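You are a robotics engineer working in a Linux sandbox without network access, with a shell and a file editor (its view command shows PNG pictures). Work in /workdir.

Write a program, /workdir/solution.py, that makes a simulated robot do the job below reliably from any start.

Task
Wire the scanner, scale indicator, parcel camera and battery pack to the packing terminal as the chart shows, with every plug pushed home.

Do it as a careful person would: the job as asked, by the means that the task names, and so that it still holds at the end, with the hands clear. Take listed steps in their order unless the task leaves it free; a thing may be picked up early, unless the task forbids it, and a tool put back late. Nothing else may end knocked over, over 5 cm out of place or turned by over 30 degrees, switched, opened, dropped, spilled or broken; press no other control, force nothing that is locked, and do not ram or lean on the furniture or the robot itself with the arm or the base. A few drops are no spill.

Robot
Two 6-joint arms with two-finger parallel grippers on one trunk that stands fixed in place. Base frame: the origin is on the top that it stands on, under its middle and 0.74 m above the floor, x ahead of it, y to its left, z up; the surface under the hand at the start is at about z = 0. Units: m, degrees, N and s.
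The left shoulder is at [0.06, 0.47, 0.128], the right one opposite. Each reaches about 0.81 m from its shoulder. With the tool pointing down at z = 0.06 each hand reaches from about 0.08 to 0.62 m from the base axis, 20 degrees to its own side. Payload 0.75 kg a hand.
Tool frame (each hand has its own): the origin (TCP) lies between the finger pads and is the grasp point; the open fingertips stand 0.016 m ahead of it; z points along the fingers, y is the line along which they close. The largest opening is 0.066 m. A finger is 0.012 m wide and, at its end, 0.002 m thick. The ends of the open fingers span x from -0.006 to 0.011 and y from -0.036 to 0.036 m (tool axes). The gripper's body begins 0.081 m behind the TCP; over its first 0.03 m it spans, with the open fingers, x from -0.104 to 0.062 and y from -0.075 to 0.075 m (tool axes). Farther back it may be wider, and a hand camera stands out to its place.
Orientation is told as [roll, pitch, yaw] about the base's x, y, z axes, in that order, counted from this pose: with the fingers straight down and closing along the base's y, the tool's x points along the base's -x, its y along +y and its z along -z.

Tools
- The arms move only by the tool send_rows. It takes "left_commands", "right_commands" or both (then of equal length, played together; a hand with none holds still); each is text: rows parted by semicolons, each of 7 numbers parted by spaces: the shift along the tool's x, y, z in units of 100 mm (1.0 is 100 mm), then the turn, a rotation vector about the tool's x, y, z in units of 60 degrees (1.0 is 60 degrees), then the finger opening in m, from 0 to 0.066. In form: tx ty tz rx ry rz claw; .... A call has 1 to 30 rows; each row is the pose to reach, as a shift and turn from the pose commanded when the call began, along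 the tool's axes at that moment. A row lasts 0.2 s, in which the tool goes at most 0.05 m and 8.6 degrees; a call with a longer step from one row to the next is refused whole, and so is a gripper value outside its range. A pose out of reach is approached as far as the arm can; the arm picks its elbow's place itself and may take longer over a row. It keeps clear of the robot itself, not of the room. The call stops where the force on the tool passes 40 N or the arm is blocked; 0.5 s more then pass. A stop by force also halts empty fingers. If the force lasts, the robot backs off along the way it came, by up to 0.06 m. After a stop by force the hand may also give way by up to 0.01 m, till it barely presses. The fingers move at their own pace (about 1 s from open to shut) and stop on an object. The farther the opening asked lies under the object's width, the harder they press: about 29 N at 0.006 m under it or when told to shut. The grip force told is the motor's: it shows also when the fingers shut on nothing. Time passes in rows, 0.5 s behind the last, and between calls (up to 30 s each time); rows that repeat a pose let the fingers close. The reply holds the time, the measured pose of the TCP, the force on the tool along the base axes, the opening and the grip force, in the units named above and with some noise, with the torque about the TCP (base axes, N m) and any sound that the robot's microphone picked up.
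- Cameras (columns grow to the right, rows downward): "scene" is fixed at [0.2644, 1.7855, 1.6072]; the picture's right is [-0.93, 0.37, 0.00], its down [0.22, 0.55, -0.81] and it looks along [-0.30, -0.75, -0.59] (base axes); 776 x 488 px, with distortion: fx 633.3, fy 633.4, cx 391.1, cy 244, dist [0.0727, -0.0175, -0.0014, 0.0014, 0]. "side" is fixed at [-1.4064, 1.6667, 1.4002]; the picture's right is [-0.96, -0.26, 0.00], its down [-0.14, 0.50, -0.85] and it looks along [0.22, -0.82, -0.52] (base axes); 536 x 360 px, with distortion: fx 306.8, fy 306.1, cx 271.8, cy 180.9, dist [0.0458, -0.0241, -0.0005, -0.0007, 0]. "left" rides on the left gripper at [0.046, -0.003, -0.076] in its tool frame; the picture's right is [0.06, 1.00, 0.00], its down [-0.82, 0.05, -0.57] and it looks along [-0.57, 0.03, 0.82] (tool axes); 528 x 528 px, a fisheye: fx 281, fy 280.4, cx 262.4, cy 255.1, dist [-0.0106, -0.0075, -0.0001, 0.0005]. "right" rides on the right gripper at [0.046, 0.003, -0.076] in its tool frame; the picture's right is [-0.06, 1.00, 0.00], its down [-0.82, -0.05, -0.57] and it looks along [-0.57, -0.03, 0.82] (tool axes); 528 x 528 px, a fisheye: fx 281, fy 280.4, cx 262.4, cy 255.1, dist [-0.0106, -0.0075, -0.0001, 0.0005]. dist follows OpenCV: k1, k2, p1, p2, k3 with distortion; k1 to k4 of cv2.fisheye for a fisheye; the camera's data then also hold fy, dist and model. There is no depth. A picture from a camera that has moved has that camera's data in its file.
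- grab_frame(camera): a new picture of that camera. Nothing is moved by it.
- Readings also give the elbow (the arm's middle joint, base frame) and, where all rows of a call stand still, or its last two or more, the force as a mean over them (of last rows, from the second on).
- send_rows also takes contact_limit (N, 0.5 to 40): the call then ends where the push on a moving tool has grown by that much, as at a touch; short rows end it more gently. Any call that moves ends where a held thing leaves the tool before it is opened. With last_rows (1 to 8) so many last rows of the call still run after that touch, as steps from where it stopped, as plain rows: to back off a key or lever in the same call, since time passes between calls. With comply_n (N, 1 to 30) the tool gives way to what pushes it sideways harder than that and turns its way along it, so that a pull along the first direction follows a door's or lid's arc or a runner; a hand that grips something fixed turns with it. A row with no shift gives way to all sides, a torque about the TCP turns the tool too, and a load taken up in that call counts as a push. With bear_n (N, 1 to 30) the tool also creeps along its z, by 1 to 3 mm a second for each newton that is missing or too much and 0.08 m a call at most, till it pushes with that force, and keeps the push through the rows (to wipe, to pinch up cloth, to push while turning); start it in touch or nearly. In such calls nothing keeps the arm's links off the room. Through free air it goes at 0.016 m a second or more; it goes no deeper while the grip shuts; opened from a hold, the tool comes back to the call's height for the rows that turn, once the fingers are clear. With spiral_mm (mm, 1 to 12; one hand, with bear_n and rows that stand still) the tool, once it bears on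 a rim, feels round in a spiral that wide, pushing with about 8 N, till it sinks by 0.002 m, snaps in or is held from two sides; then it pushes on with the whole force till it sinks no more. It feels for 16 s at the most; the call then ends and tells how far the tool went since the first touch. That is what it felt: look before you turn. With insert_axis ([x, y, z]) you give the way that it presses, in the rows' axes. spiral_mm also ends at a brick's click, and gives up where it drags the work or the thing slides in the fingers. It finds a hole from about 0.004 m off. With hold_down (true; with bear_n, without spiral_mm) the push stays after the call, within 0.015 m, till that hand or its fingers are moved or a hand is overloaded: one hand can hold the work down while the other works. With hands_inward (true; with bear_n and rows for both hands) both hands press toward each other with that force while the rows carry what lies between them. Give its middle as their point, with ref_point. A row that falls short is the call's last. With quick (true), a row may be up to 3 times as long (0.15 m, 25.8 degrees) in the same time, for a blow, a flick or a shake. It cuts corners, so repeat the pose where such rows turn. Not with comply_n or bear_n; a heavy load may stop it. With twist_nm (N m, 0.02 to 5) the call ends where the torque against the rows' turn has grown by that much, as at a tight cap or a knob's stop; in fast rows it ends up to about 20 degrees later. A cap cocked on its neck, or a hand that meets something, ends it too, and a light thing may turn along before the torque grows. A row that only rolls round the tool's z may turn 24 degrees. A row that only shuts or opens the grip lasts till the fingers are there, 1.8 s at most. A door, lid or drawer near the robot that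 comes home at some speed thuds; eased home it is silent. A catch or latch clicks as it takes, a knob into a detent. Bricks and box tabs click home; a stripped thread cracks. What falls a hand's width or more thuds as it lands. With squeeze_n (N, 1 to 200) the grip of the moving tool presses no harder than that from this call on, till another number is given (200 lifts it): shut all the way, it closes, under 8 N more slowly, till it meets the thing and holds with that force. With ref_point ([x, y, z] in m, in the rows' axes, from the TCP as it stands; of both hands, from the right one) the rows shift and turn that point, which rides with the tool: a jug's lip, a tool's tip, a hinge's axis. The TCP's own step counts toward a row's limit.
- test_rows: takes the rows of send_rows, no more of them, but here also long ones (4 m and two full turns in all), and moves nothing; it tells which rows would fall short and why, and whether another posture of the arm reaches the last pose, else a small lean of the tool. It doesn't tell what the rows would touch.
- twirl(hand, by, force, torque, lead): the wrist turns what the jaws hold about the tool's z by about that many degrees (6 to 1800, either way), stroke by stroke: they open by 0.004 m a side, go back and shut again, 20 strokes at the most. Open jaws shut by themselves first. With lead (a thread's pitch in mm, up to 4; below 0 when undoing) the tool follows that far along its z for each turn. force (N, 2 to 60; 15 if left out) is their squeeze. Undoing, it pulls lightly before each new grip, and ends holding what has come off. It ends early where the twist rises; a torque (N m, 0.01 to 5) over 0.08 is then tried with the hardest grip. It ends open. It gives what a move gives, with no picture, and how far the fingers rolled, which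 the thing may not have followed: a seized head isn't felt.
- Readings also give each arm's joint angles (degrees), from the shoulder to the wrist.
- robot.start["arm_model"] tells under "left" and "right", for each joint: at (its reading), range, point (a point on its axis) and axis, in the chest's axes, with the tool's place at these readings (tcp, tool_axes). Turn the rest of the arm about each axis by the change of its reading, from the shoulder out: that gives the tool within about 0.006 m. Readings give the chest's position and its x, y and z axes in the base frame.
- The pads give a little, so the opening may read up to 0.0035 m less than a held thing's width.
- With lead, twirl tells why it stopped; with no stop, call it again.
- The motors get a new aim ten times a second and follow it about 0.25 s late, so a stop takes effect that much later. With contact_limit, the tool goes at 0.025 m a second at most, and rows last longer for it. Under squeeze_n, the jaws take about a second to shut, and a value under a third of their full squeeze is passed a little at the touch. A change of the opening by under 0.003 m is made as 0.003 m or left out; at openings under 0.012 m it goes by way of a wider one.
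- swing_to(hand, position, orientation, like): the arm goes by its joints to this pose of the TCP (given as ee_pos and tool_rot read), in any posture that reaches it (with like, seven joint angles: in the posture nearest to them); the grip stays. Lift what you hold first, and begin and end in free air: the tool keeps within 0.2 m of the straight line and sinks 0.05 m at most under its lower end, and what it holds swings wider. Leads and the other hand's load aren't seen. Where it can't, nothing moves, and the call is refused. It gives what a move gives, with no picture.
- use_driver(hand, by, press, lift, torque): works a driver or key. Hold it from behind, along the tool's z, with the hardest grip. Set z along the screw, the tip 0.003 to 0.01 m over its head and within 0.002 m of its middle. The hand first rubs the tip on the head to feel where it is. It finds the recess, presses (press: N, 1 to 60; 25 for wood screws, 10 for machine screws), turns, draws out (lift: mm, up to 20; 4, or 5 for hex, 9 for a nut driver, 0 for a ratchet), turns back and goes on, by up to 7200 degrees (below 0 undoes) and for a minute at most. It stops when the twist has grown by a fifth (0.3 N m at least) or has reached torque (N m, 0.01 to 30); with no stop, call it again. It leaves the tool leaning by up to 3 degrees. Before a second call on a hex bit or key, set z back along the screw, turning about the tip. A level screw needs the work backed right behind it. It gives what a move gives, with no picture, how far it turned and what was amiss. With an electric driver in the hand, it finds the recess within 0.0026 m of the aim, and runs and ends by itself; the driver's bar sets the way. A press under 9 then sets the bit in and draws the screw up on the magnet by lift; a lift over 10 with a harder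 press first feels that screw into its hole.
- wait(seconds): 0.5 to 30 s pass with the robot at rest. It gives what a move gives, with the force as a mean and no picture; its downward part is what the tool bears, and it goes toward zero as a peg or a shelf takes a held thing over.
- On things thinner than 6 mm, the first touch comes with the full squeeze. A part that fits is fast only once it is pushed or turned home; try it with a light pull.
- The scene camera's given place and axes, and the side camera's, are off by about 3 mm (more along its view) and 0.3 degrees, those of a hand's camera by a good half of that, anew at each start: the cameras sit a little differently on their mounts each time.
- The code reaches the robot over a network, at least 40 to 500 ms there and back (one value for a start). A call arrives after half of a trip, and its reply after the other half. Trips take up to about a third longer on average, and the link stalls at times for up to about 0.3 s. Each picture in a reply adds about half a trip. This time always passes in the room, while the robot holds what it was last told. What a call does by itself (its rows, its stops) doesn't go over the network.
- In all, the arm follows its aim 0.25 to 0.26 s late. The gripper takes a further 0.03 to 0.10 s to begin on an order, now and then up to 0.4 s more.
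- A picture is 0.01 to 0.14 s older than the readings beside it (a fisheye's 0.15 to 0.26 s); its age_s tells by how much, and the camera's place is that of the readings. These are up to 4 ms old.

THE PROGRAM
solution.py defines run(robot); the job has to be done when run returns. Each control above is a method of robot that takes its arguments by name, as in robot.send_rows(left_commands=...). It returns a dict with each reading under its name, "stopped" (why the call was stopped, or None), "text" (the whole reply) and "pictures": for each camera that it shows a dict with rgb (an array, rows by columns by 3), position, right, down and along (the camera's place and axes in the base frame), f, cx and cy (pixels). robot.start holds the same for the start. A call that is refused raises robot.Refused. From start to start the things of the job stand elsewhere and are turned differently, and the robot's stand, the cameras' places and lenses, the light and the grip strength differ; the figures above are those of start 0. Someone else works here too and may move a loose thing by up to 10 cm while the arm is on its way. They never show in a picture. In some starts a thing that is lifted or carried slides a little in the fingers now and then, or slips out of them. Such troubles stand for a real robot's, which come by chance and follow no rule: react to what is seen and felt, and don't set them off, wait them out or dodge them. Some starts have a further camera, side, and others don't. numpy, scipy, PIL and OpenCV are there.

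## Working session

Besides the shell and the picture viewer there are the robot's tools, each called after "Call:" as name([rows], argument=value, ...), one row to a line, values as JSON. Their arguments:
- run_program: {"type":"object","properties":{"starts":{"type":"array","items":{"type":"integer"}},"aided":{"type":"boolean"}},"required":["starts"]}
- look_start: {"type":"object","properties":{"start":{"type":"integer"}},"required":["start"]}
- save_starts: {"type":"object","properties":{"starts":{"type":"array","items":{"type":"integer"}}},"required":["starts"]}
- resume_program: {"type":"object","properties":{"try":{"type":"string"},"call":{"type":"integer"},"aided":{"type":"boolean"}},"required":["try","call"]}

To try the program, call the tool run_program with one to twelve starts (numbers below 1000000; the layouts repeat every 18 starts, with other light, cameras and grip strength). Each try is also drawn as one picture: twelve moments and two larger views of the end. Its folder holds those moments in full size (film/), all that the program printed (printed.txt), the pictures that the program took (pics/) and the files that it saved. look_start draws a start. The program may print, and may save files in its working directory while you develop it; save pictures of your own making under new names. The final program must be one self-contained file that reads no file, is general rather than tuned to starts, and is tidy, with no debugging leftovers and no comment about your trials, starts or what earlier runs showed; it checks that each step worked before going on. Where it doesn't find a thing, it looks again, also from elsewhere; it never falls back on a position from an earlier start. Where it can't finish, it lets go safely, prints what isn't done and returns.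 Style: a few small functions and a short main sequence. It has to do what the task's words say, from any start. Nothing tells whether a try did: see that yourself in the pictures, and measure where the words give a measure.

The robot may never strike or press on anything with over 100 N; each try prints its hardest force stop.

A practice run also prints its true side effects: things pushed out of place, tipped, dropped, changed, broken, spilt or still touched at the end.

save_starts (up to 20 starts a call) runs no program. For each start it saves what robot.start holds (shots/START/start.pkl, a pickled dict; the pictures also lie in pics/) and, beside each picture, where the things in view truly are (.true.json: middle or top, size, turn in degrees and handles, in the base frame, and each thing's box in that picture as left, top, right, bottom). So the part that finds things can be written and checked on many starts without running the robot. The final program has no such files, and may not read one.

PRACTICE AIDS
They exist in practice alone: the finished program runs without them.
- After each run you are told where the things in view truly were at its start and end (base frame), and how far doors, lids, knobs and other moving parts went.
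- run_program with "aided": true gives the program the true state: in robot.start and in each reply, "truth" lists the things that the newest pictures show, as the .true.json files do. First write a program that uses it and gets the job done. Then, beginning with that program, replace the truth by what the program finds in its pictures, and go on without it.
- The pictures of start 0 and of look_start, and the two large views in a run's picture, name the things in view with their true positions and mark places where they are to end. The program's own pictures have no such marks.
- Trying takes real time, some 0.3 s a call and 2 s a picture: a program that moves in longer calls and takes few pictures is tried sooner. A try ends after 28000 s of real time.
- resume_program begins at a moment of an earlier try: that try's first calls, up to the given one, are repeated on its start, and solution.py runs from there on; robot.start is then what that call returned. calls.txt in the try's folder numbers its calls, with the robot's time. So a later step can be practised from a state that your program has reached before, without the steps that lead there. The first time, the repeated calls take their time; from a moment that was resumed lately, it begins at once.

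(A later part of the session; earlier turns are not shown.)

```bash
cd /workdir; cat dev/job.py; cat dev/build.py
```

```text
from arm import *
from collections import Counter
from contextlib import suppress
from itertools import permutations
from rec import dbg, show  # DBG
# ---------------------------------------------------------------- grasps

class Moved(Trouble):
    """A loose plug lies elsewhere than it did."""


IN_HAND = np.r_[3 * MM, 2 * MM, 3 * MM, 0.5 * DEG, 8 * DEG, 0.5 * DEG]
IN_SOCKET = np.r_[5 * MM, 1 * MM, 0.3 * MM, 1 * DEG, 1 * DEG, 1 * DEG]
FIXTURES = np.array([  # boxes that the hands keep off: x from, y from, y to, z to (mm)
    (0, -305, 305, 64), (3, 232, 298, 130), (15, 128, 202, 100), (8, -190, -140, 125)]) * MM


def flat(lead, pose):
    return lying(lead, pose[0, 3], pose[1, 3], heading(pose))


def seat(lead, socket, out=0.0):
    """The plug's pose in the socket, or that far out of it."""
    return frame([-lead.half[0] - out, socket, SOCKET_Z])


def gap(lead):
    return 2 * lead.half[1] + 14 * MM


def grasp_on(pitch, along=0.0):
    """The tool's pose on a plug, with the middle of the fingers' end edge just under its axis."""
    return tool_pose([along, 0, -0.5 * MM], [0, -pitch, 0]) @ frame([-3 * MM, 0, -16 * MM])


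def beside(colours, lead, plug, start, end):
    """The share of the strips to both sides of this stretch of the plug that cables or other plugs take up."""
    sides = np.outer((-1, 1), np.array([3, 5, 7, 9]) * MM + lead.half[1]).ravel()
    strips = list(product(np.linspace(start, end, 16), sides, (0, 4 * MM)))
    return colours.share(sum(colours.masks.values()), [apply(plug, strips)])[0]


@lru_cache(None)
def hand_points(opening):
    fingers = [(x, side * (opening / 2 / MM + thick), z) for side in (-1, 1) for z, xs, thicks in (
        (16, (-2, 8), (2,)), (0, (-9, 11), (1, 8)), (-20, (-17, 0, 15), (3, 16)), (-40, (-25, 0, 20), (5, 23)),
        (-55, (-31, 0, 29), (6, 25))) for x in xs for thick in thicks]
    rail = product((-38, 28), np.linspace(-78, 78, 9), (-72, -100))
    housings = [(x, y, z) for x, z in ((-97, -89), (-62, -108), (-122, -118), (50, -72), (60, -86)) for y in (-22, 0, 22)]
    return np.array(fingers + list(rail) + housings) * MM


def clearance(tool, opening, taken):
    """The least distance of the hand from the devices and from the plugs in their sockets."""
    boxes = [((x, left, -1), (1, right, z)) for x, left, right, z in FIXTURES]
    boxes += [((-42 * MM, y - 9 * MM, 24 * MM), (0, y + 9 * MM, 39 * MM)) for y in taken]
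    low, high = np.array(boxes).transpose(1, 0, 2)[:, :, None]
    points = apply(tool, hand_points(opening))
    return np.linalg.norm(np.maximum(np.maximum(low - points, points - high), 0), axis=2).min()


def below(plug, socket):
    """Whether a plug in the socket, with its cable, would keep the hand from this loose one."""
    return plug[0, 3] > -0.10 and abs(plug[1, 3] - socket) < 36 * MM


def raised(pose, height, back=0.07):
    return frame([min(-back - pose[0, 3], 0), 0, max(height - pose[2, 3], 0)]) @ pose


# ---------------------------------------------------------------- handling a plug

class Hold:
    """A plug between an arm's fingers; pose is the plug's in the tool's frame."""

    def __init__(self, arm, lead, plug):
        self.arm, self.lead, self.origin = arm, lead, lying(lead, min(plug[0, 3], -0.07), plug[1, 3], heading(plug))
        self.pose = inverse(arm.pose()) @ plug

    def plug(self):
        return self.arm.pose() @ self.pose

    def move(self, *goals, stride):
        self.arm.move(*[goal @ inverse(self.pose) for goal in goals], stride=stride)

    def measure(self):
        """Looks how the plug sits in the fingers."""
        arm, view = self.arm, self.arm.look()
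        tool = view.pose @ inverse(arm.camera())
        squared = frame(self.pose[:3, 3], DOWN @ turn([0, np.arcsin(self.pose[2, 0]), 0]))
        plug, share = fit_plug(Colours(view), self.lead, tool @ squared, IN_HAND, (10, 6, 4, 3, 2))
        dbg("  held", show(inverse(plug) @ tool @ frame([.003, 0, .016], DOWN)), round(share, 2), "plug", show(plug), arm.width, truth=(self.lead, plug))  # DBG
        if share < 0.55 or abs(arm.width - 2 * self.lead.half[1] + 1 * MM) > 2 * MM:
            raise Trouble(f"the {self.lead.name} plug isn't held well")
        self.pose = inverse(tool) @ plug
        arm.centre = self.pose[1, 3]

    def carry(self, goal):
        now = self.plug()
        self.move(frame([0, 0, 12 * MM]) @ now, raised(now, 0.055, 0.06), raised(goal, 0.055, 0.06), goal, stride=15 * MM)

    def lay(self, goal):
        self.carry(frame([0, 0, 10 * MM]) @ goal)
        self.measure()
        self.move(frame([0, 0, 0.5 * MM]) @ goal, stride=5 * MM)

    def depth(self):
        """How far the plug's tip is past the devices' front."""
        return self.plug()[0, 3] + self.lead.half[0] + self.lead.tip

    def press(self, socket, depth, force):
        tip = apply(self.pose, [self.lead.half[0] + self.lead.tip, 0, 0])
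        self.arm.press(seat(self.lead, socket, self.lead.tip - depth) @ inverse(self.pose), tip, force)

    def enter(self, socket):
        """Lines the plug up before the socket and leads its tip into the mouth."""
        before = seat(self.lead, socket, self.lead.tip + 9 * MM)
        for _ in range(3):
            self.move(before, stride=4 * MM)
            self.measure()
            if np.linalg.norm((self.plug() - before)[:3, 3]) < 3.5 * MM:
                break
        else:
            raise Trouble(f"the {self.lead.name} lead is caught")
        self.move(seat(self.lead, socket, self.lead.tip + 2 * MM), stride=2 * MM)
        dbg("  before", show(self.plug()))  # DBG
        self.arm.snapped = False
        self.press(socket, 1 * MM, 0.001)

    def push(self, socket):
        """Pushes harder and harder till the plug has snapped in and goes no deeper, or shows itself stuck."""
        with suppress(Trouble):
            for force in (3, 6, 9, 12, 15, 18, 21, 24, 26, 28, 30, 32, 34, 37, 40):
                before = self.depth()
                self.press(socket, max(before, 0) + 0.5 * MM, force)
                depth = self.depth()
                dbg("  press", force, round(depth / MM, 1), self.arm.force, self.arm.snapped)  # DBG
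                at_end = depth > self.lead.tip - 1.2 * MM and depth < before + 0.3 * MM
                if self.arm.snapped and (at_end or depth > self.lead.tip + 0.3 * MM or np.linalg.norm(self.arm.force) > 34):
                    break
                if force >= 9 and depth < (0.5 + force / 8) * MM:
                    break
        self.arm.press(self.arm.pose(), (0, 0, 0), 0)
        self.measure()

    def plug_in(self, socket):
        """Tries till the plug is past the socket's mouth."""
        for _ in range(5):
            self.enter(socket)
            self.push(socket)
            if self.depth() > 3 * MM:
                return
        raise Trouble(f"the {self.lead.name} plug doesn't go into its socket")


# ---------------------------------------------------------------- the job

class Job:
    def __init__(self, robot):
        self.calibration = Calibration()
        self.arms = [Arm(robot, hand, self.calibration) for hand in ("left", "right")]
        self.loose, self.taken, self.failures = {lead: [] for lead in LEADS}, set(), Counter()
        self.snapped, self.home = set(), set()
        self.active = self.hold = None

    def wanted(self, lead):
        return sorted(socket for socket in lead.sockets if socket not in self.taken)

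    def park(self, arm):
        side, arm.opening = np.sign(arm.chain.points[0, 1]), OPEN
        if arm is self.active:
            with suppress(Trouble):
                arm.move(raised(arm.pose(), 0.14))
            self.active = None
        arm.swing(tool_pose([0.30, 0.38 * side, 0.25], [0, -10, -10 * side]))

    def go(self, arm, goal, opening=OPEN):
        """Brings an empty hand to the goal from above, with the other one out of the way."""
        if self.active is not arm:
            if self.active:
                self.park(self.active)
            arm.swing(self.calibration.row() @ raised(goal, 0.15))
            self.active = arm
        now = arm.pose()
        height = max(0.08, min(now[2, 3], goal[2, 3]))
        arm.opening = opening
        arm.move(*([raised(now, height), raised(goal, height)] if apart(now, goal) > 30 * MM else []), goal)

    def locate_row(self):
        """Finds the devices with each hand's camera in turn."""
        for arm in self.arms:
            self.park(arm)
        for arm in self.arms:
            for x, y, pitch in ((0.29, 0.16, 30), (0.31, 0.06, 30), (0.33, 0.26, 25), (0.35, 0.16, 30), (0.25, 0.1, 35)):
                if arm.hand == "right":
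                    x, y = apply(self.calibration.row(), [x - 0.45, y - 0.26, 0])[:2]
                arm.swing(tool_pose([x, y, 0.13], [0, -pitch, 0]))
                arm.grip(OPEN)
                if find_row(self.calibration, arm, arm.picture()):
                    break
                dbg("row not found", arm.hand, x, y)  # DBG
            else:
                raise Trouble(f"the {arm.hand} camera doesn't find the devices")
            self.park(arm)

    def look_at(self, x, y, height=0.11, pitches=(5, 15, 25)):
        """A picture of this part of the table, by the arm that gets there best; None if neither does."""
        def cost(choice):
            arm, pitch, yaw = choice
            return (arm.strain(tool_pose([x, y, height], [0, -pitch, yaw]))
                    + 0.2 * (arm is not self.active) + abs(pitch - pitches[0]) / 200 + abs(yaw) / 300)

        arm, pitch, yaw = min(product(self.arms, pitches, (0, -20, 20)), key=cost)
        if cost((arm, pitch, yaw)) < 1.2:
            self.go(arm, tool_pose([x, y, height], [0, -pitch, yaw]))
            return self.note(arm.look())

    def note(self, view):
        """Brings the places of the loose plugs up to date."""
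        colours = Colours(view)
        for lead in filter(self.wanted, LEADS):
            for pose, share in lying_plugs(colours, lead)[::-1]:
                if share > 0.68 and np.linalg.norm((pose - view.pose)[:3, 3]) < 0.3 and on_open_table(pose[:3, 3]):
                    others = [other for other in self.loose[lead] if apart(other, pose) > 12 * MM]
                    self.loose[lead] = ([flat(lead, pose)] + others)[:len(self.wanted(lead))]
        dbg("  note", {l.name[0]: [show(p, 1) for p in v] for l, v in self.loose.items()})  # DBG
        return colours

    def missing(self, leads=LEADS):
        return [lead for lead in leads if len(self.loose[lead]) < len(self.wanted(lead))]

    def survey(self, leads, thorough):
        """Looks over the table till the loose plugs of these leads are found."""
        centre = np.mean([lead.sockets for lead in leads])
        places = [(-0.13, y) for y in (np.linspace(-0.29, 0.27, 6) if len(leads) > 2 else centre + np.array([0, 0.09, -0.09]))]
        if thorough:
            across = sorted(np.arange(-0.4, 0.41, 0.08), key=lambda y: abs(y - centre))
            places += [(x, y) for y in across for x in (-0.08, -0.2)]
        for x, y in places:
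            if self.missing(leads):
                self.look_at(x, y)

    def ways(self, lead, plug, goal, arms=None):
        """Cost, arm and pitch of each way to take the plug to the goal, the best first."""
        found = []
        for arm, pitch in product(arms or self.arms, (22, 15, 30, 38, 5)):
            tools = [pose @ grasp_on(pitch) for pose in (plug, goal)]
            room = min(clearance(tool, gap(lead), self.taken) for tool in tools)
            strain = max(arm.strain(tool) for tool in tools) if room > 2 * MM else np.inf
            if strain < 1:
                found.append((strain + abs(pitch - 22) / 40 + max(1 - room / (8 * MM), 0) + 0.1 * (arm is not self.active), arm, pitch))
        return sorted(found, key=lambda way: way[0])

    def pick(self, lead, plug, arm, pitch):
        """Takes a loose plug from the table."""
        self.go(arm, frame([0, 0, 35 * MM]) @ plug @ grasp_on(pitch), gap(lead))
        self.loose[lead] = [other for other in self.loose[lead] if apart(other, plug) > 12 * MM]
        colours = self.note(arm.look())
        for index, other in enumerate(self.loose[lead]):
            if apart(other, plug) < 15 * MM and abs(wrapped(heading(other) - heading(plug))) < 20 * DEG:
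                plug = self.loose[lead].pop(index)
                break
        else:
            raise Moved(f"the {lead.name} plug isn't where it was")
        places = sorted(np.array([0, -4, 4, -8, 7]) * MM, key=lambda x: beside(colours, lead, plug, x - 7 * MM, x + 7 * MM) + 6 * abs(x))
        along = places[self.failures[self.aim] % 3]
        hold = self.take(lead, plug, arm, grasp_on(pitch, along), ON_TABLE)
        drawn_back = hold.plug() @ frame([-40 * MM, 0, 2 * MM])
        dbg("  beside", along, beside(colours, lead, plug, along, lead.half[0] + lead.tip))  # DBG
        if beside(colours, lead, plug, along, lead.half[0] + lead.tip) > 0.02 and arm.strain(drawn_back @ inverse(hold.pose)) < 1.2:
            dbg(" draws back")  # DBG
            hold.move(drawn_back, stride=8 * MM)  # from under a cable that may lie across it
        return hold

    def take(self, lead, plug, arm, grasp, spread):
        """Lowers the hand onto a plug right below it and grips it."""
        grasp = grasp @ frame([0, -arm.centre, 0])
        arm.move(frame([0, 0, 12 * MM]) @ plug @ grasp, stride=8 * MM)
        seen, share = fit_plug(Colours(arm.look()), lead, plug, spread, (12, 8, 5, 3, 2))
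        dbg("  lying", show(seen), round(share, 2), truth=(lead, seen))  # DBG
        if share < 0.55:
            raise Trouble(f"the {lead.name} plug isn't seen well")
        goal = frame([*seen[:2, 3], plug[2, 3]], turn([0, 0, heading(seen)])) @ grasp
        for _ in range(3):
            arm.move(goal, stride=6 * MM)
            if np.linalg.norm((arm.pose() - goal)[:3, 3]) < 1.3 * MM:
                break
        self.hold = Hold(arm, lead, seen)
        arm.grip(0)
        self.hold.measure()
        return self.hold

    def release(self):
        hold, self.hold = self.hold, None
        with suppress(Trouble):
            hold.arm.grip(gap(hold.lead))
        hold.arm.move(frame([-15 * MM, 0, 35 * MM]) @ hold.arm.pose(), stride=12 * MM)

    def put_aside(self, lead, plug, socket):
        """Lays the plug on a bare spot from which one arm can take it to the socket."""
        middle = socket if self.ways(lead, plug, lying(lead, -0.12, socket, 0)) else -self.calibration.row()[1, 3]
        colours = self.look_at(-0.13, middle)
        spots = [lying(lead, x, middle + y, 0) for x in np.arange(-0.18, -0.06, 0.015) for y in np.arange(-0.06, 0.061, 0.01)]
        spots = [spot for spot in spots if not any(below(spot, other.sockets[i]) for other in LEADS for i in (0, 1) if other.sockets[i] != socket)]
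        footprint = np.array(list(product(np.linspace(-35, 30, 14), np.linspace(-18, 18, 10), [-3]))) * MM
        cluttered = 1 - colours.share(np.maximum(colours.bare, colours.masks[lead]), [apply(spot, footprint) for spot in spots])
        for index in np.argsort(cluttered + 0.3 * np.array([apart(spot, seat(lead, socket)) for spot in spots])):
            spot = spots[index]
            ways = self.ways(lead, plug, spot)
            if ways and self.ways(lead, spot, seat(lead, socket)):
                dbg(" aside", show(spot), cluttered[index], ways[0][0], ways[0][1].hand, ways[0][2])  # DBG
                self.pick(lead, plug, *ways[0][1:]).lay(spot)
                self.release()
                self.loose[lead] = [spot] + self.loose[lead]
                return
        raise Trouble(f"the {lead.name} plug is out of reach")

    def next_move(self):
        """The lead, plug and socket whose turn it is, and whether the plug only has to make room."""
        moves = []
        for lead, plugs in self.loose.items():
            pairings = [list(zip(plugs, sockets)) for sockets in permutations(self.wanted(lead))]
            pairs = min(pairings, key=lambda pairs: sum((plug[1, 3] - socket) ** 2 for plug, socket in pairs))
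            moves += [(lead, plug, socket) for plug, socket in pairs]

        def hindered(move):
            return [other for other in moves if other is not move and below(other[1], move[2])]

        def cost(move):
            lead, plug, socket = move
            return (2 * len(hindered(move)) + 0.7 * self.failures[socket] + 0.5 * len(self.wanted(lead))
                    + abs(np.subtract(*lead.sockets)) + apart(plug, seat(lead, socket)))

        best = min(moves, key=cost)
        return (hindered(best)[0], True) if hindered(best) else (best, False)

    def leave_in(self, socket):
        lead = self.hold.lead
        self.taken.add(socket)
        if self.hold.arm.snapped:
            self.snapped.add(socket)
        self.loose[lead] = self.loose[lead][:len(self.wanted(lead))]
        self.release()

    def wire(self, lead, plug, socket, aside):
        ways = [] if aside else self.ways(lead, plug, seat(lead, socket))
        dbg(lead.name, show(plug), socket, aside, [(round(float(c), 2), a.hand, p) for c, a, p in ways[:2]])  # DBG
        if not ways:
            return self.put_aside(lead, plug, socket)
        hold = self.pick(lead, plug, *ways[0][1:])
        hold.carry(seat(lead, socket, lead.tip + 15 * MM))
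        hold.measure()
        hold.plug_in(socket)
        self.leave_in(socket)

    def recover(self):
        """Puts down whatever the hand still holds, unless a socket has it, and takes the hand away."""
        hold = self.hold
        if hold:
            lead, plug, lifted = hold.lead, hold.plug(), hold.plug()[2, 3] > 18 * MM
            self.loose[lead] = []
            socket = min(lead.sockets, key=lambda socket: abs(socket - plug[1, 3]))
            if lifted and hold.depth() > 3 * MM and abs(socket - plug[1, 3]) < 4 * MM:
                self.taken.add(socket)
            elif lifted and hold.arm.width > 8 * MM:
                with suppress(Trouble):
                    hold.move(raised(plug, 0, 0.045), stride=8 * MM)
                    hold.carry(frame([0, 0, 3 * MM]) @ hold.origin)
            with suppress(Trouble):
                self.release()
        if self.active:
            self.park(self.active)

    def check(self, lead, socket):
        """Looks whether the plug sits home; pushes it again if it stands out, and gives the socket up if it is empty."""
        for x, y, height in ((-0.07, 0, 0.08), (-0.09, 0.015, 0.10), (-0.05, -0.015, 0.07)):
            colours = self.look_at(x, socket + y, height, (15, 25))
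            plug, share = max((fit_plug(colours, lead, seat(lead, socket, out), IN_SOCKET) for out in (0, 7 * MM)), key=lambda fit: fit[1])
            dbg("  check", lead.name, show(plug), round(share, 2), truth=(lead, plug))  # DBG
            if share > 0.6:
                break
        else:
            self.taken.discard(socket)
            self.snapped.discard(socket)
            return
        out = -plug[0, 3] - lead.half[0]
        if out < 2 * MM and socket in self.snapped:
            self.home.add(socket)
            return
        plug = seat(lead, socket, out)
        self.taken.discard(socket)
        ways = self.ways(lead, plug, seat(lead, socket))
        self.taken.add(socket)
        _, arm, pitch = ways[0]
        dbg(" push again", lead.name, socket, out)  # DBG
        self.go(arm, frame([0, 0, 35 * MM]) @ plug @ grasp_on(pitch), gap(lead))
        arm.snapped = socket in self.snapped
        hold = self.take(lead, plug, arm, grasp_on(pitch, -3 * MM), IN_SOCKET)
        hold.push(socket)
        arm.snapped |= hold.depth() > lead.tip - 1 * MM
        self.leave_in(socket)

    def advance(self):
        """Does the next thing that is to be done."""
        if self.missing():
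            self.survey(self.missing(), not any(self.loose.values()))
        if any(self.loose.values()):
            (lead, plug, self.aim), aside = self.next_move()
            self.home.clear()
            return self.wire(lead, plug, self.aim, aside)
        for self.aim, lead in sorted((socket, lead) for lead in LEADS for socket in lead.sockets):
            if self.aim in self.taken - self.home:
                return self.check(lead, self.aim)
        raise Trouble("a plug isn't to be found")

    def work(self):
        self.locate_row()
        self.aim = None
        for _ in range(60):
            if len(self.home) == 8:
                break
            try:
                self.advance()
            except Moved:
                dbg("  moved")  # DBG
                continue
            except Trouble as trouble:
                dbg("TROUBLE", trouble)  # DBG
                self.failures[self.aim] += 1
                if sum(self.failures.values()) > 8: break  # DBG
                self.recover()
        if self.active:
            self.park(self.active)
        dbg("END", len(self.home), dict(self.failures))  # DBG
"""build.py dev|final : joins the parts into solution.py"""
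import sys,re
mode=sys.argv[1]; body=''
for f in ('core','plugs','arm','job'):
    s=open(f'/workdir/dev/{f}.py').read()
    if f!='core': s=s[s.index('# ------'):]
    body+=s.rstrip('\n')+'\n\n\n'
body=body.replace('from functools import lru_cache\n','from collections import Counter, namedtuple\nfrom contextlib import suppress\nfrom functools import lru_cache\nfrom itertools import permutations, product\n')
if mode=='dev':
    rec=open('/workdir/dev/rec.py').read()
    body=rec+body+'''def run(robot):
    R=Logged(robot)
    try:
        R.job=Job(R); R.job.work()
    except BaseException:
        import traceback; dbg('CRASH',traceback.format_exc())
    finally: R.save()
'''
else:
    body=''.join(l for l in body.splitlines(True) if not l.rstrip().endswith('# DBG'))
    body=open('/workdir/dev/head.txt').read()+body+open('/workdir/dev/tail.txt').read()
open('/workdir/solution.py','w').write(body)
```

```bash
cd /workdir; cat dev/rec.py dev/summ.py dev/pic.py dev/replay.py dev/pstat.py; cat runs/018_start12/dbg.txt | cut -c1-260 | head -150
```

```text
import pickle,time,numpy as np
from scipy.spatial.transform import Rotation
np.set_printoptions(precision=1,suppress=True,linewidth=220)
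CUR=[None]
class Logged:
    """Records every call for offline replay."""
    def __init__(s,robot):
        s._r=robot; s.start=robot.start; s.Refused=robot.Refused; s.log=[('start',{},robot.start)]; s.tag=''; s.truth=None; s.job=None; CUR[0]=s; s.out=open('dbg.txt','w')
    def __getattr__(s,name):
        def call(**k):
            r=getattr(s._r,name)(**k); s.log.append((name,dict(k,tag=s.tag),r))
            if r.get('truth'): s.truth=r['truth']
            if r.get('heard') and r['heard']!='snap' or r.get('stopped'): dbg('   !!',name,r.get('heard'),r.get('stopped'))
            return r
        return call
    def save(s): pickle.dump(s.log,open('log.pkl','wb'))
def brief(r):
    return ' | '.join(l for l in r['text'].split('\n') if not l.startswith(('left_','right_','chest','clock','left joints','right joints')))
def show(p,short=0):
    e=Rotation.from_matrix(p[:3,:3]).as_euler('xyz',degrees=True)
    if short: return f"{p[0,3]*1e3:.0f},{p[1,3]*1e3:.0f}@{e[2]:.0f}"
    return '('+' '.join(f'{v:.1f}' for v in p[:3,3]*1e3)+' | '+' '.join(f'{v:.0f}' for v in e)+')'
def dbg(*a,truth=None):
    s=CUR[0]
    if s is None: return
    extra=''
    if truth and s.truth and s.job:
        lead,pose=truth; w=s.job.calibration.row()@pose; c=w[:3,3]+w[:3,0]*(lead.tip-.010)/2
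        d=[np.array(t['centre'])-c for t in s.truth if t['name']==lead.name+' plug']
        if d: extra='err '+str(min(d,key=np.linalg.norm)*1e3)
    print(len(s.log)-1,*[str(x).replace("'","") for x in a],extra,file=s.out,flush=True)
"""summ.py run-prefix : one block for each try"""
import sys,glob,re
for d in sorted(sum([glob.glob(f'/workdir/runs/{p}*') for p in sys.argv[1:]],[]),key=lambda d:(d.split('/')[-1][:3],int(d.split('start')[-1]))):
    try: L=open(d+'/dbg.txt').read().split('\n')
    except Exception: print(d,'no log'); continue
    seq=[]; snaps=[]; enters=0; was=False; chk=[]; ex=[]
    for l in L:
        w=l.split()
        if len(w)<2: continue
        if w[1] in('white','blue','red','yellow'): seq.append(w[1][0]+(re.search(r'(left|right)',l).group(1)[0].upper() if re.search(r'(left|right)',l) else '~'))
        elif w[1]=='before': enters+=1; was=False
        elif w[1]=='press':
            if 'True' in l and not was: snaps.append(w[2]); was=True
        elif w[1]=='check': chk.append(re.search(r'\((\S+)',l).group(1).lstrip('-'))
        elif w[1] not in('note','held','lying','beside','moved'): ex.append(l[:150] if 'passed its limit' not in l else l[:4]+' force stop')
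    print(d.split('/')[-1],' '.join(seq),'| enters',enters,'snaps',' '.join(snaps),'| chk',' '.join(chk))
    for l in ex[:14]: print('     ',l)
"""pic.py run cols scale call... : hand pictures of these calls (the next picture at or after each)"""
import sys,pickle,cv2,numpy as np
L=pickle.load(open(f'/workdir/runs/{sys.argv[1]}/log.pkl','rb')); cols,sc=int(sys.argv[2]),float(sys.argv[3]); ims=[]
for c in map(int,sys.argv[4:]):
    while L[c][0]!='grab_frame': c+=1
    im=list(L[c][2]['pictures'].values())[0]['rgb'][::-1,::-1,::-1][90:]
    im=cv2.resize((255*(im/255.)**.75).astype(np.uint8),None,fx=sc,fy=sc,interpolation=cv2.INTER_AREA)
    cv2.putText(im,str(c),(5,20),0,0.6,(0,255,255),2); ims.append(im)
while len(ims)%cols: ims.append(ims[0]*0)
cv2.imwrite('/workdir/view/a.png',np.vstack([np.hstack(ims[i:i+cols]) for i in range(0,len(ims),cols)]))
import sys; sys.path.insert(0,'/workdir/dev')
from core import *
import pickle,time
np.set_printoptions(precision=1,suppress=True,linewidth=220,sign=' ')
class A:
    def __init__(s,st,h):
        s.hand=h; s.chain=Chain(st['arm_model'][h],st['chest position'])
        s.mount=inverse(tool_pose(st[h+'_ee_pos'],st[h+'_tool_rot']))@View(st['pictures'][h]).pose
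        s.read(st)
    def read(s,r):
        s.seen=tool_pose(r[s.hand+'_ee_pos'],r[s.hand+'_tool_rot'])
        s.joints=s.chain.match(s.seen,np.array(r[s.hand+'_joint angles'])[s.chain.used]*DEG)
def replay(f,upto=10**9):
    L=pickle.load(open(f,'rb'))[:upto+1]; st=L[0][2]; arms={h:A(st,h) for h in('left','right')}; cal=Calibration(); out=[]; known=set()
    for i,(n,k,r) in enumerate(L):
        if 'clock' in r:
            for a in arms.values():
                old=a.seen; a.read(r); d=between(old,a.seen); cal.loosen(a,np.linalg.norm(d[:3])+.1*np.linalg.norm(d[3:]))
        if n=='grab_frame':
            a=arms[k['camera']]; v=View(r['pictures'][a.hand]); pr=cal.expect(a)[0]
            if a.hand not in known:
                m=-1
                if find_row(cal,a,v): known.add(a.hand); m=99
            else: m=cal.update(a,v)
            out.append((i,a.hand,v,m,between(pr,v.pose)))
    return out,cal,arms
if __name__=='__main__':
    for f in sys.argv[1:]:
        out,cal,arms=replay(f+'/log.pkl'); print(f,cal.state[:3]/[MM,MM,DEG],'marks',' '.join(str(o[3]) for o in out))
        for h in cal.slots:
            v=cal.state[cal.slots[h]]; print('   ',v[3:11]/DEG,v[11:14]/MM,v[14:17]/DEG,v[17:20]/MM)
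import sys,glob,collections
ok=collections.defaultdict(list); bad=collections.defaultdict(list)
for f in sum([glob.glob(f'/workdir/runs/{p}*/dbg.txt') for p in sys.argv[1:]],[]):
    cur=None
    for l in open(f):
        w=l.split()
        if len(w)<2: continue
        if w[1]=='before': cur=[]
        elif w[1]=='press' and cur is not None: cur.append((int(w[2]),float(w[3])))
        elif w[1]=='held' and cur:
            x=float(l.split('plug (')[1].split()[0])
            for F,d in cur: (ok if x>-20.5 else bad)[F].append(d)
            cur=None
for F in sorted(ok): print(F,len(ok[F]),sorted(ok[F])[:4],'| bad',len(bad[F]),sorted(bad[F])[-6:])
13   note {y: [], w: [], b: [-85,-92@4], r: [-116,-277@-17]} 
15   note {y: [], w: [-114,30@27], b: [-93,-9@8, -85,-92@4], r: [-116,-277@-19, -89,-196@-18]} 
17   note {y: [], w: [-136,112@27, -114,30@27], b: [-85,-93@4, -93,-9@9], r: [-116,-278@-18, -90,-196@-19]} 
22   note {y: [], w: [-137,113@27, -114,30@27], b: [-86,-93@3, -93,-10@9], r: [-116,-278@-18, -90,-196@-19]} 
24   note {y: [-51,202@29, -93,277@29], w: [-136,113@27, -114,30@27], b: [-93,-10@9, -86,-93@3], r: [-116,-278@-18, -90,-196@-19]} 
24 white (-114.2 30.3 6.0 | 0 0 27) 0.075 False [(0.0, left, 22), (0.2, left, 30)] 
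26   note {y: [-51,202@29, -93,277@29], w: [-114,30@27, -136,113@27], b: [-93,-9@9, -86,-93@3], r: [-116,-278@-18, -90,-196@-19]} 
28   lying (-114.7 29.9 7.4 | 0 1 27) 1.0 
31   held (-0.3 -0.9 -3.8 | -0 -24 -0) 0.88 plug (-116.0 31.4 7.8 | 0 2 28) 0.0109 
31   beside 0.0 0.0 
33   held (-1.1 -0.8 -3.3 | -0 -22 -0) 0.92 plug (-43.9 74.9 32.8 | -0 -1 -0) 0.0109 
35   held (-1.0 -0.7 -3.3 | -0 -22 -0) 0.92 plug (-37.6 74.4 32.9 | -0 -0 -0) 0.0109 
36   before (-31.0 73.6 31.8 | 0 0 0) 
38   press 3 1.7 [-6.1  0.3  3.8] False 
39   press 6 4.3 [-7.8  2.7  0.4] False 
40   press 9 7.6 [-14.2   6.8  -0.7] False 
41   press 12 9.3 [-15.7   4.6  -0.1] False 
42   press 15 12.4 [-15.5   3.2   1.5] True 
43   press 18 13.9 [-26.7   9.4   0.1] True 
44   press 21 14.0 [-28.5   9.2   3.9] True 
46   held (-0.4 -0.6 -3.8 | -0 -23 -0) 0.95 plug (-15.7 74.8 33.0 | -0 1 -0) 0.0109 
48 white (-136.4 112.9 6.0 | 0 0 27) 0.165 False [(0.0, left, 22), (0.2, left, 30)] 
50   note {y: [-51,202@29, -93,277@29], w: [], b: [-38,-9@-16, -93,-9@9], r: [-116,-278@-18, -90,-196@-19]} 
50   moved 
52   note {y: [-93,277@29, -51,202@29], w: [-102,153@21], b: [-84,-92@-9, -38,-9@-16], r: [-116,-278@-18, -90,-196@-19]} 
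52 white (-102.0 153.3 6.0 | 0 0 21) 0.165 False [(0.0, left, 22), (0.2, left, 30)] 
54   note {y: [-94,276@-148, -51,202@29], w: [-102,153@21], b: [-84,-92@-9, -38,-9@-16], r: [-116,-278@-18, -90,-196@-19]} 
56   lying (-102.6 153.1 7.1 | 1 1 22) 1.0 
59   held (6.5 -0.5 -1.9 | 0 -23 -0) 0.95 plug (-102.6 153.8 7.0 | 0 1 22) 0.0109 
59   beside 0.007 -0.00025749207 
61   held (6.2 -0.5 -1.8 | 0 -22 -0) 0.97 plug (-44.5 165.3 31.9 | -0 -1 0) 0.0109 
63   held (6.2 -0.5 -1.7 | 0 -22 -0) 0.97 plug (-37.8 164.8 32.3 | -1 -1 0) 0.0109 
64   before (-30.4 165.2 30.9 | -0 0 0) 
66   press 3 2.4 [-7.6  4.2  0. ] False 
67   press 6 4.6 [-9.1  1.2  2.7] False 
68   press 9 7.1 [-13.2   4.8  -1.4] False 
69   press 12 8.5 [-17.7   4.7   0. ] False 
70   press 15 9.7 [-24.9   7.5   0.1] False 
71   press 18 10.1 [-26.    5.9   1.4] False 
72   press 21 14.1 [-26.8   5.   -2.5] True 
73   press 24 14.1 [-33.3   6.7   2.8] True 
75   held (6.9 -0.4 -2.3 | 0 -23 0) 0.92 plug (-15.7 164.7 33.1 | 0 1 -0) 0.0109 
77 yellow (-94.3 276.1 6.0 | 0 0 -148) 0.265 False [] 
79   note {y: [-93,277@29, -51,202@29], w: [], b: [-84,-92@-9, -38,-9@-16], r: [-116,-278@-18, -90,-196@-19]} 
79  aside (-75.0 315.0 6.0 | 0 0 0) 0.0 0.175 left 15 
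82   note {y: [-94,276@29, -53,200@30], w: [], b: [-84,-92@-9, -38,-9@-16], r: [-116,-278@-18, -90,-196@-19]} 
82   moved 
82 yellow (-94.5 275.5 6.0 | 0 0 29) 0.265 False [(0.0, left, 22), (0.2, left, 30)] 
85   note {y: [-52,202@29, -94,277@29], w: [], b: [-84,-92@-9, -38,-9@-16], r: [-116,-278@-18, -90,-196@-19]} 
87   lying (-93.6 276.9 6.3 | 0 0 29) 1.0 
90   held (-1.9 -0.5 -2.7 | 0 -22 -0) 0.97 plug (-94.2 278.3 5.9 | 0 0 29) 0.0168 
90   beside 0.0 0.0 
92   held (-2.0 -0.5 -2.7 | 0 -22 -0) 0.97 plug (-37.7 264.7 32.4 | 0 -0 0) 0.0168 
94   held (-1.9 -0.5 -2.8 | 0 -22 -0) 0.99 plug (-33.2 263.8 32.7 | 0 -0 0) 0.0168 
95   before (-26.0 264.9 31.8 | -0 0 0) 
97   press 3 2.5 [-9.   2.5  2.3] False 
98   press 6 2.9 [-13.2   2.1   0.3] False 
99   press 9 4.0 [-15.2   1.2   0.7] False 
100   press 12 5.0 [-21.9   4.2   0.1] False 
101   press 15 7.2 [-21.1   2.9   0.2] False 
102   press 18 9.6 [-24.5   3.1   1.9] True 
104   held (-1.8 -0.5 -2.8 | 0 -21 0) 0.97 plug (-14.6 264.8 31.8 | -1 -0 0) 0.0168 
106 red (-116.4 -277.6 6.5 | 0 0 -18) -0.265 False [(0.1, right, 22), (0.3, right, 30)] 
111   note {y: [-52,202@29], w: [], b: [-84,-92@-9, -38,-9@-16], r: [-89,-197@-19, -117,-278@-18]} 
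113   lying (-116.5 -278.3 7.4 | 0 1 -19) 1.0 
116   held (0.4 0.7 -1.6 | -0 -22 -0) 0.92 plug (-116.9 -278.4 7.1 | -0 0 -18) 0.012 
116   beside 0.0 0.0 
118   held (0.7 0.5 -1.7 | 0 -22 0) 0.89 plug (-42.2 -263.0 32.2 | 0 -1 -0) 0.012 
120   held (1.0 0.6 -1.9 | 0 -22 0) 0.89 plug (-35.4 -263.8 32.1 | 0 0 -0) 0.012 
121   before (-27.8 -264.4 32.2 | 0 0 -0) 
123   press 3 2.1 [-6.1 -1.7  1.8] False 
124   press 6 2.1 [-14.8  -7.    2.6] False 
125   press 9 2.6 [-14.1  -3.5   3.1] False 
126   press 12 4.3 [-17.8  -6.    2. ] False 
127   press 15 5.5 [-24.9  -8.    1.2] False 
128   press 18 9.4 [-22.2  -5.3  -0.2] True 
129   press 21 9.6 [-32.8 -10.5   2.9] True 
131   held (1.3 0.5 -2.0 | -0 -23 0) 0.88 plug (-15.3 -264.7 32.9 | 0 1 0) 0.012 
133 blue (-37.8 -9.1 7.0 | 0 0 -16) -0.075 True [] 
135   note {y: [-52,202@29], w: [], b: [-84,-90@-24, -38,-9@-16], r: [-89,-197@-19]} 
135  aside (-75.0 -65.0 7.0 | 0 0 0) 0.0021833181 0.1 left 22 
140   note {y: [-52,202@29], w: [], b: [-84,-91@-24, -47,-5@-25], r: [-89,-197@-19]} 
142   lying (-47.3 -4.7 7.5 | -0 1 -25) 1.0 
145   held (0.8 -0.3 -0.9 | 0 -23 0) 0.88 plug (-47.0 -4.3 7.5 | 0 1 -25) 0.0168 
145   beside 0.0 0.0 
147   held (0.8 -0.3 -0.9 | 0 -23 -0) 0.91 plug (-75.4 -64.7 17.3 | -0 0 -0) 0.0168 
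150 yellow (-51.6 201.7 6.0 | 0 0 29) 0.025 False [(0.27, left, 30), (0.56, left, 22)] 
152   note {y: [-50,203@24], w: [], b: [-75,-65@0, -84,-91@-24], r: [-89,-197@-19]} 
154   lying (-50.8 202.1 6.3 | 0 -0 24) 1.0 
158   held (-1.2 -0.5 0.1 | 0 -30 0) 0.94 plug (-50.1 201.6 6.2 | -0 -0 24) 0.0168 
158   beside 0.0 0.0 
160   held (-1.2 -0.4 1.0 | 0 -18 0) 0.94 plug (-38.8 25.8 32.2 | 0 -12 0) 0.0168 
162   held (-1.3 -0.4 1.2 | -0 -18 0) 0.94 plug (-31.5 25.5 31.6 | 0 -1 0) 0.0168 
163   before (-25.0 23.6 31.1 | 0 -0 0) 
165   press 3 1.0 [-2.9 -0.6  2. ] False 
166   press 6 2.5 [-6.4  1.1  0.4] False 
167   press 9 2.6 [-15.6   8.1  -0.2] False 
168   press 12 2.9 [-14.3   1.9   0.7] False 
169   press 15 4.1 [-21.8   9.9  -1.2] False 
170   press 18 4.3 [-24.5   6.6  -1.8] False 
171   press 21 7.9 [-24.4   6.7  -2. ] False 
172   press 24 9.6 [-31.8   8.8  -1.1] True 
174   held (-1.1 -0.4 0.9 | -0 -18 -0) 0.9 plug (-14.9 25.2 32.4 | -1 0 0) 0.0168 
176 red (-89.4 -196.8 6.5 | 0 0 -19) -0.025 False [(0.73, right, 38), (1.0, right, 30)] 
181   note {y: [], w: [], b: [-75,-65@0, -84,-91@-24], r: [-85,-195@-6]} 
183   lying (-85.8 -194.3 7.3 | 1 0 -6) 0.97 
188   held (-0.1 0.2 -1.1 | 0 -39 -0) 0.82 plug (-85.4 -193.9 7.3 | -0 1 -6) 0.012 
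188   beside 0.0 0.0 
190   held (0.2 0.2 -1.2 | 0 -39 -0) 0.89 plug (-38.8 -27.0 32.0 | 0 -1 -1) 0.012 
192   held (0.3 0.2 -1.3 | 0 -39 0) 0.89 plug (-33.6 -25.2 32.3 | 0 -0 -0) 0.012 
193   before (-26.6 -24.6 31.9 | 0 -0 -0) 
195   press 3 1.5 [-12.4 -18.7   0.9] False 
196   press 6 3.1 [-14.8 -19.4  -0.4] False 
197   press 9 4.2 [-9.8 -1.1  3.9] False 
198   press 12 5.1 [-9.2  7.3  5. ] False 
199   press 15 7.1 [-16.6  -2.6   2.4] False 
200   press 18 9.2 [-22.2 -10.5   0.9] True 
201    !! send_rows None stopped in row 4 (right hand): the force on the tool passed its limit at 40 N (the readings are from after the stop); the commanded pose is now the measured one 
203   held (0.5 0.2 -1.3 | 0 -38 0) 0.85 plug (-15.7 -24.9 32.5 | -0 -0 -0) 0.012 
205 blue (-83.8 -90.8 7.0 | 0 0 -24) -0.165 False [(0.0, right, 22), (0.2, right, 30)] 
207   note {y: [], w: [], b: [-86,-97@-34, -74,-61@-46], r: []} 
209   lying (-86.2 -97.1 7.1 | -0 1 -35) 1.0 
214   held (1.0 -0.2 4.1 | 0 -23 -0) 0.87 plug (-86.1 -96.7 7.3 | 0 1 -35) 0.0168 
214   beside 0.0 0.0 
216   held (0.7 -0.2 4.5 | 0 -22 0) 0.93 plug (-42.0 -163.7 35.5 | 1 -1 -0) 0.0168 
218   held (0.8 -0.2 4.5 | 0 -22 -0) 0.9 plug (-37.0 -164.5 33.9 | 0 0 -0) 0.0168 
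219   before (-30.4 -163.9 33.7 | 0 0 0) 
221   press 3 2.7 [-6.  -4.2  0.4] False 
222   press 6 6.5 [-12.6  -8.7  -0.4] False 
223   press 9 7.8 [-14.   -5.9   0.7] False 
224   press 12 8.6 [-16.6  -6.2   2. ] False 
225   press 15 12.7 [-21.   -8.4  -0.4] True 
226   press 18 13.4 [-28.9 -14.    0.5] True 
228   held (0.9 -0.2 4.5 | -0 -23 -0) 0.91 plug (-14.8 -165.1 32.5 | 0 1 0) 0.0168 
230 blue (-74.0 -60.8 7.0 | 0 0 -46) -0.075 False [(0.1, left, 22), (0.3, left, 30)] 
235   note {y: [], w: [], b: [-24,-39@-37], r: []} 
235   moved 
235 blue (-23.7 -38.7 7.0 | 0 0 -37) -0.075 False [] 
237   note {y: [], w: [], b: [-24,-38@-40], r: []} 
237 TROUBLE the blue plug is out of reach 
239 blue (-23.6 -37.5 7.0 | 0 0 -40) -0.075 False [] 
242   note {y: [], w: [], b: [-24,-38@-40], r: []} 
242 TROUBLE the blue plug is out of reach 
244 blue (-23.8 -37.6 7.0 | 0 0 -40) -0.075 False [] 
247   note {y: [], w: [], b: [-24,-38@-41], r: []} 
247 TROUBLE the blue plug is out of reach 
249 blue (-23.9 -37.6 7.0 | 0 0 -41) -0.075 False [] 
252   note {y: [], w: [], b: [-24,-38@-41], r: []} 
252 TROUBLE the blue plug is out of reach 
254 blue (-23.7 -37.7 7.0 | 0 0 -41) -0.075 False [] 
```

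View /workdir/start0/pics/000_scene.png

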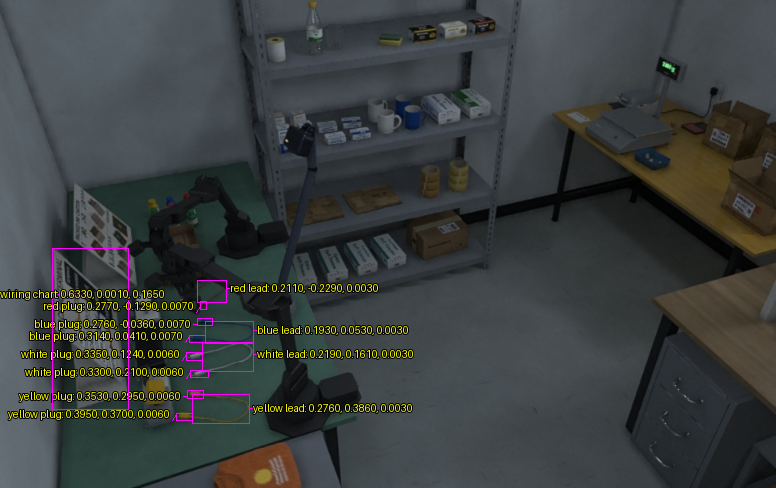

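```bash
cd /workdir; python dev/pic.py 018_start12 3 0.9 15 50 135 152 207 237; grep -v press runs/018_start16/dbg.txt | cut -c1-200 | head -75
```

```text
13   note {y: [], w: [], b: [-73,-88@-7], r: [-31,-218@21]} 
15   note {y: [], w: [], b: [-73,-88@-7], r: [-31,-219@21, -61,-138@21]} 
17   note {y: [], w: [], b: [-73,-88@-7], r: [-31,-219@21, -61,-138@21]} 
22   note {y: [-163,151@15], w: [-48,47@31], b: [-62,-3@-8, -73,-88@-7], r: [-31,-219@21, -61,-138@21]} 
24   note {y: [-185,234@14, -163,151@15], w: [-92,121@30, -48,47@31], b: [-62,-3@-8, -73,-88@-7], r: [-31,-219@21, -61,-138@21]} 
24 white (-47.7 46.8 6.0 | 0 0 31) 0.075 False [(0.0, left, 22), (0.2, left, 30)] 
26   note {y: [-185,234@14, -163,151@15], w: [-48,47@31, -92,121@30], b: [-62,-3@-8, -73,-88@-7], r: [-31,-219@21, -61,-138@21]} 
28   lying (-48.3 46.5 7.0 | 0 1 31) 1.0 
31   held (1.1 -0.5 -3.9 | -0 -24 0) 0.84 plug (-49.0 46.6 7.6 | 0 2 31) 0.0108 
31   beside 0.0 0.0 
33   held (0.8 -0.4 -3.6 | -0 -22 0) 0.91 plug (-45.2 75.1 31.1 | -0 -1 0) 0.0108 
35   held (0.8 -0.3 -3.7 | -0 -23 0) 0.91 plug (-38.7 74.8 32.3 | -0 0 0) 0.0108 
36   before (-31.8 75.1 32.0 | 0 0 0) 
46   held (1.0 -0.4 -3.9 | 0 -23 -0) 0.89 plug (-15.9 74.9 32.9 | -0 1 0) 0.0108 
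48 white (-91.7 120.7 6.0 | 0 0 30) 0.165 False [(0.0, left, 22), (0.2, left, 30)] 
50   note {y: [-163,151@15, -185,234@14], w: [-92,124@13], b: [-62,-3@-8, -73,-88@-7], r: [-31,-219@21, -61,-138@21]} 
52   lying (-92.3 123.4 7.0 | 0 1 13) 0.92 
55   held (-0.5 -0.4 -1.7 | -0 -23 -0) 0.88 plug (-92.3 123.8 7.0 | 0 1 13) 0.0108 
55   beside 0.0 0.00011971891 
57   held (-0.6 -0.5 -1.6 | 0 -23 -0) 0.89 plug (-44.3 165.9 32.4 | -0 0 -0) 0.0108 
59   held (-0.6 -0.4 -1.5 | 0 -22 -0) 0.83 plug (-38.8 164.8 32.0 | -0 -0 -0) 0.0108 
60   before (-31.3 164.3 31.6 | 0 -0 0) 
71   held (-0.4 -0.4 -1.6 | -0 -23 -0) 0.89 plug (-15.5 164.9 32.6 | 0 0 -0) 0.0108 
73 red (-31.4 -218.9 6.5 | 0 0 21) -0.265 False [(0.1, right, 22), (0.3, right, 30)] 
78   note {y: [-163,151@15, -185,234@14], w: [], b: [-72,-87@-17, -62,-3@-8], r: [-31,-219@21, -62,-140@21]} 
80   lying (-32.2 -219.6 6.3 | 0 1 21) 1.0 
83   held (-1.4 -0.9 -1.4 | 1 -22 -0) 0.86 plug (-32.5 -218.7 6.4 | -0 0 21) 0.0118 
83   beside 0.0 0.0 
85   held (-1.9 -1.0 -0.9 | -0 -21 -0) 0.91 plug (-41.3 -263.9 30.6 | 0 -1 -0) 0.0118 
87   held (-1.8 -1.0 -1.0 | 0 -21 -0) 0.92 plug (-35.6 -265.1 31.8 | 0 0 0) 0.0118 
88   before (-27.8 -264.2 32.6 | 0 0 0) 
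98   held (-1.6 -1.1 -1.1 | 0 -21 -0) 0.88 plug (-14.4 -264.7 32.4 | 0 1 -0) 0.0118 
100 yellow (-184.9 234.0 6.0 | 0 0 14) 0.265 False [(0.1, left, 22), (0.3, left, 30)] 
105   note {y: [-163,151@15, -185,234@15], w: [], b: [-72,-87@-17, -62,-3@-8], r: [-62,-140@21]} 
107   lying (-184.8 234.3 6.0 | 0 0 15) 1.0 
110   held (0.1 -0.5 -0.3 | 0 -22 -0) 0.93 plug (-185.1 235.0 6.3 | -0 -0 15) 0.0167 
110   beside 0.0 0.0 
112   held (-0.1 -0.5 -0.3 | 0 -22 -0) 0.97 plug (-39.9 264.1 31.1 | -0 -1 -0) 0.0167 
114   held (-0.2 -0.5 -0.3 | 0 -21 -0) 0.99 plug (-32.2 265.5 31.5 | 0 -0 0) 0.0167 
115   before (-26.2 264.6 31.7 | 0 -0 0) 
125   held (0.2 -0.5 -0.6 | 0 -22 -0) 0.94 plug (-14.7 264.7 32.1 | -0 0 0) 0.0167 
127 blue (-62.0 -2.8 7.0 | 0 0 -8) -0.075 True [] 
129   note {y: [-163,151@15], w: [], b: [-73,-87@-17, -62,-3@-8], r: [-62,-140@21]} 
129  aside (-105.0 -35.0 7.0 | 0 0 0) 0.0 0.0 left 22 
131   note {y: [-163,151@15], w: [], b: [-73,-87@-18, -63,6@-24], r: [-62,-139@19]} 
133   lying (-62.7 6.0 7.4 | 0 1 -24) 1.0 
136   held (-1.6 -0.4 -2.6 | -0 -23 1) 0.81 plug (-62.3 7.6 7.5 | 0 1 -24) 0.0169 
136   beside 0.0 -0.0016878297 
138   held (-2.3 -0.5 -1.9 | 0 -21 1) 0.88 plug (-102.7 -34.6 17.6 | -0 -1 0) 0.0169 
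141 red (-62.0 -138.9 6.5 | 0 0 19) -0.025 False [(0.61, right, 38), (0.79, right, 30)] 
146   note {y: [-163,151@15], w: [], b: [-84,-78@-34, -98,-34@-45], r: [-62,-139@21]} 
148   lying (-62.3 -138.8 7.1 | -0 1 21) 0.98 
151   held (0.2 -1.2 0.1 | 0 -38 -0) 0.82 plug (-61.5 -139.0 6.8 | -0 -0 21) 0.0118 
151   beside 0.0 0.0 
153   held (0.6 -1.0 -0.5 | 0 -38 -0) 0.84 plug (-41.5 -24.6 31.6 | -0 0 -0) 0.0118 
155   held (0.7 -1.1 -0.6 | -0 -38 0) 0.79 plug (-34.5 -23.8 32.1 | 0 0 -0) 0.0118 
156   before (-26.8 -24.5 32.3 | 0 -0 0) 
164   held (0.5 -1.0 -0.4 | 0 -37 -0) 0.82 plug (-14.5 -24.9 31.9 | -0 -1 -0) 0.0118 
166 yellow (-163.2 151.3 6.0 | 0 0 15) 0.025 False [(0.1, left, 22), (0.3, left, 30)] 
171   note {y: [-149,141@-50], w: [], b: [-84,-78@-34, -98,-34@-45], r: []} 
171   moved 
171 yellow (-148.8 141.5 6.0 | 0 0 -50) 0.025 False [(0.0, left, 22), (0.23, left, 15)] 
173   note {y: [-149,141@-49], w: [], b: [-84,-78@-34, -98,-34@-45], r: []} 
175   lying (-148.7 141.5 6.4 | -0 1 -49) 0.93 
180   held (2.4 -0.2 1.1 | 0 -23 0) 0.85 plug (-144.9 145.6 6.4 | -0 1 -49) 0.0173 
180   beside 0.0 0.1481512 
180  draws back 
183   held (1.9 0.2 3.5 | 0 -30 1) 0.47 plug (-41.6 51.5 20.3 | 4 9 3) 0.0173 
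183 TROUBLE the yellow plug isnt held well 
192   note {y: [-148,135@-54], w: [], b: [-98,-63@-41, -84,-78@-34], r: []} 
192 blue (-83.9 -77.8 7.0 | 0 0 -34) -0.165 False [(0.1, right, 22), (0.3, right, 30)] 
197   note {y: [-148,135@-54], w: [], b: [-98,-64@-41, -71,-17@-24], r: []} 
197   moved 
197 blue (-97.8 -63.6 7.0 | 0 0 -41) -0.165 False [(0.29, right, 22), (0.41, right, 15)] 
199   note {y: [-148,135@-54], w: [], b: [-71,-17@-24, -98,-64@-41], r: []} 
```

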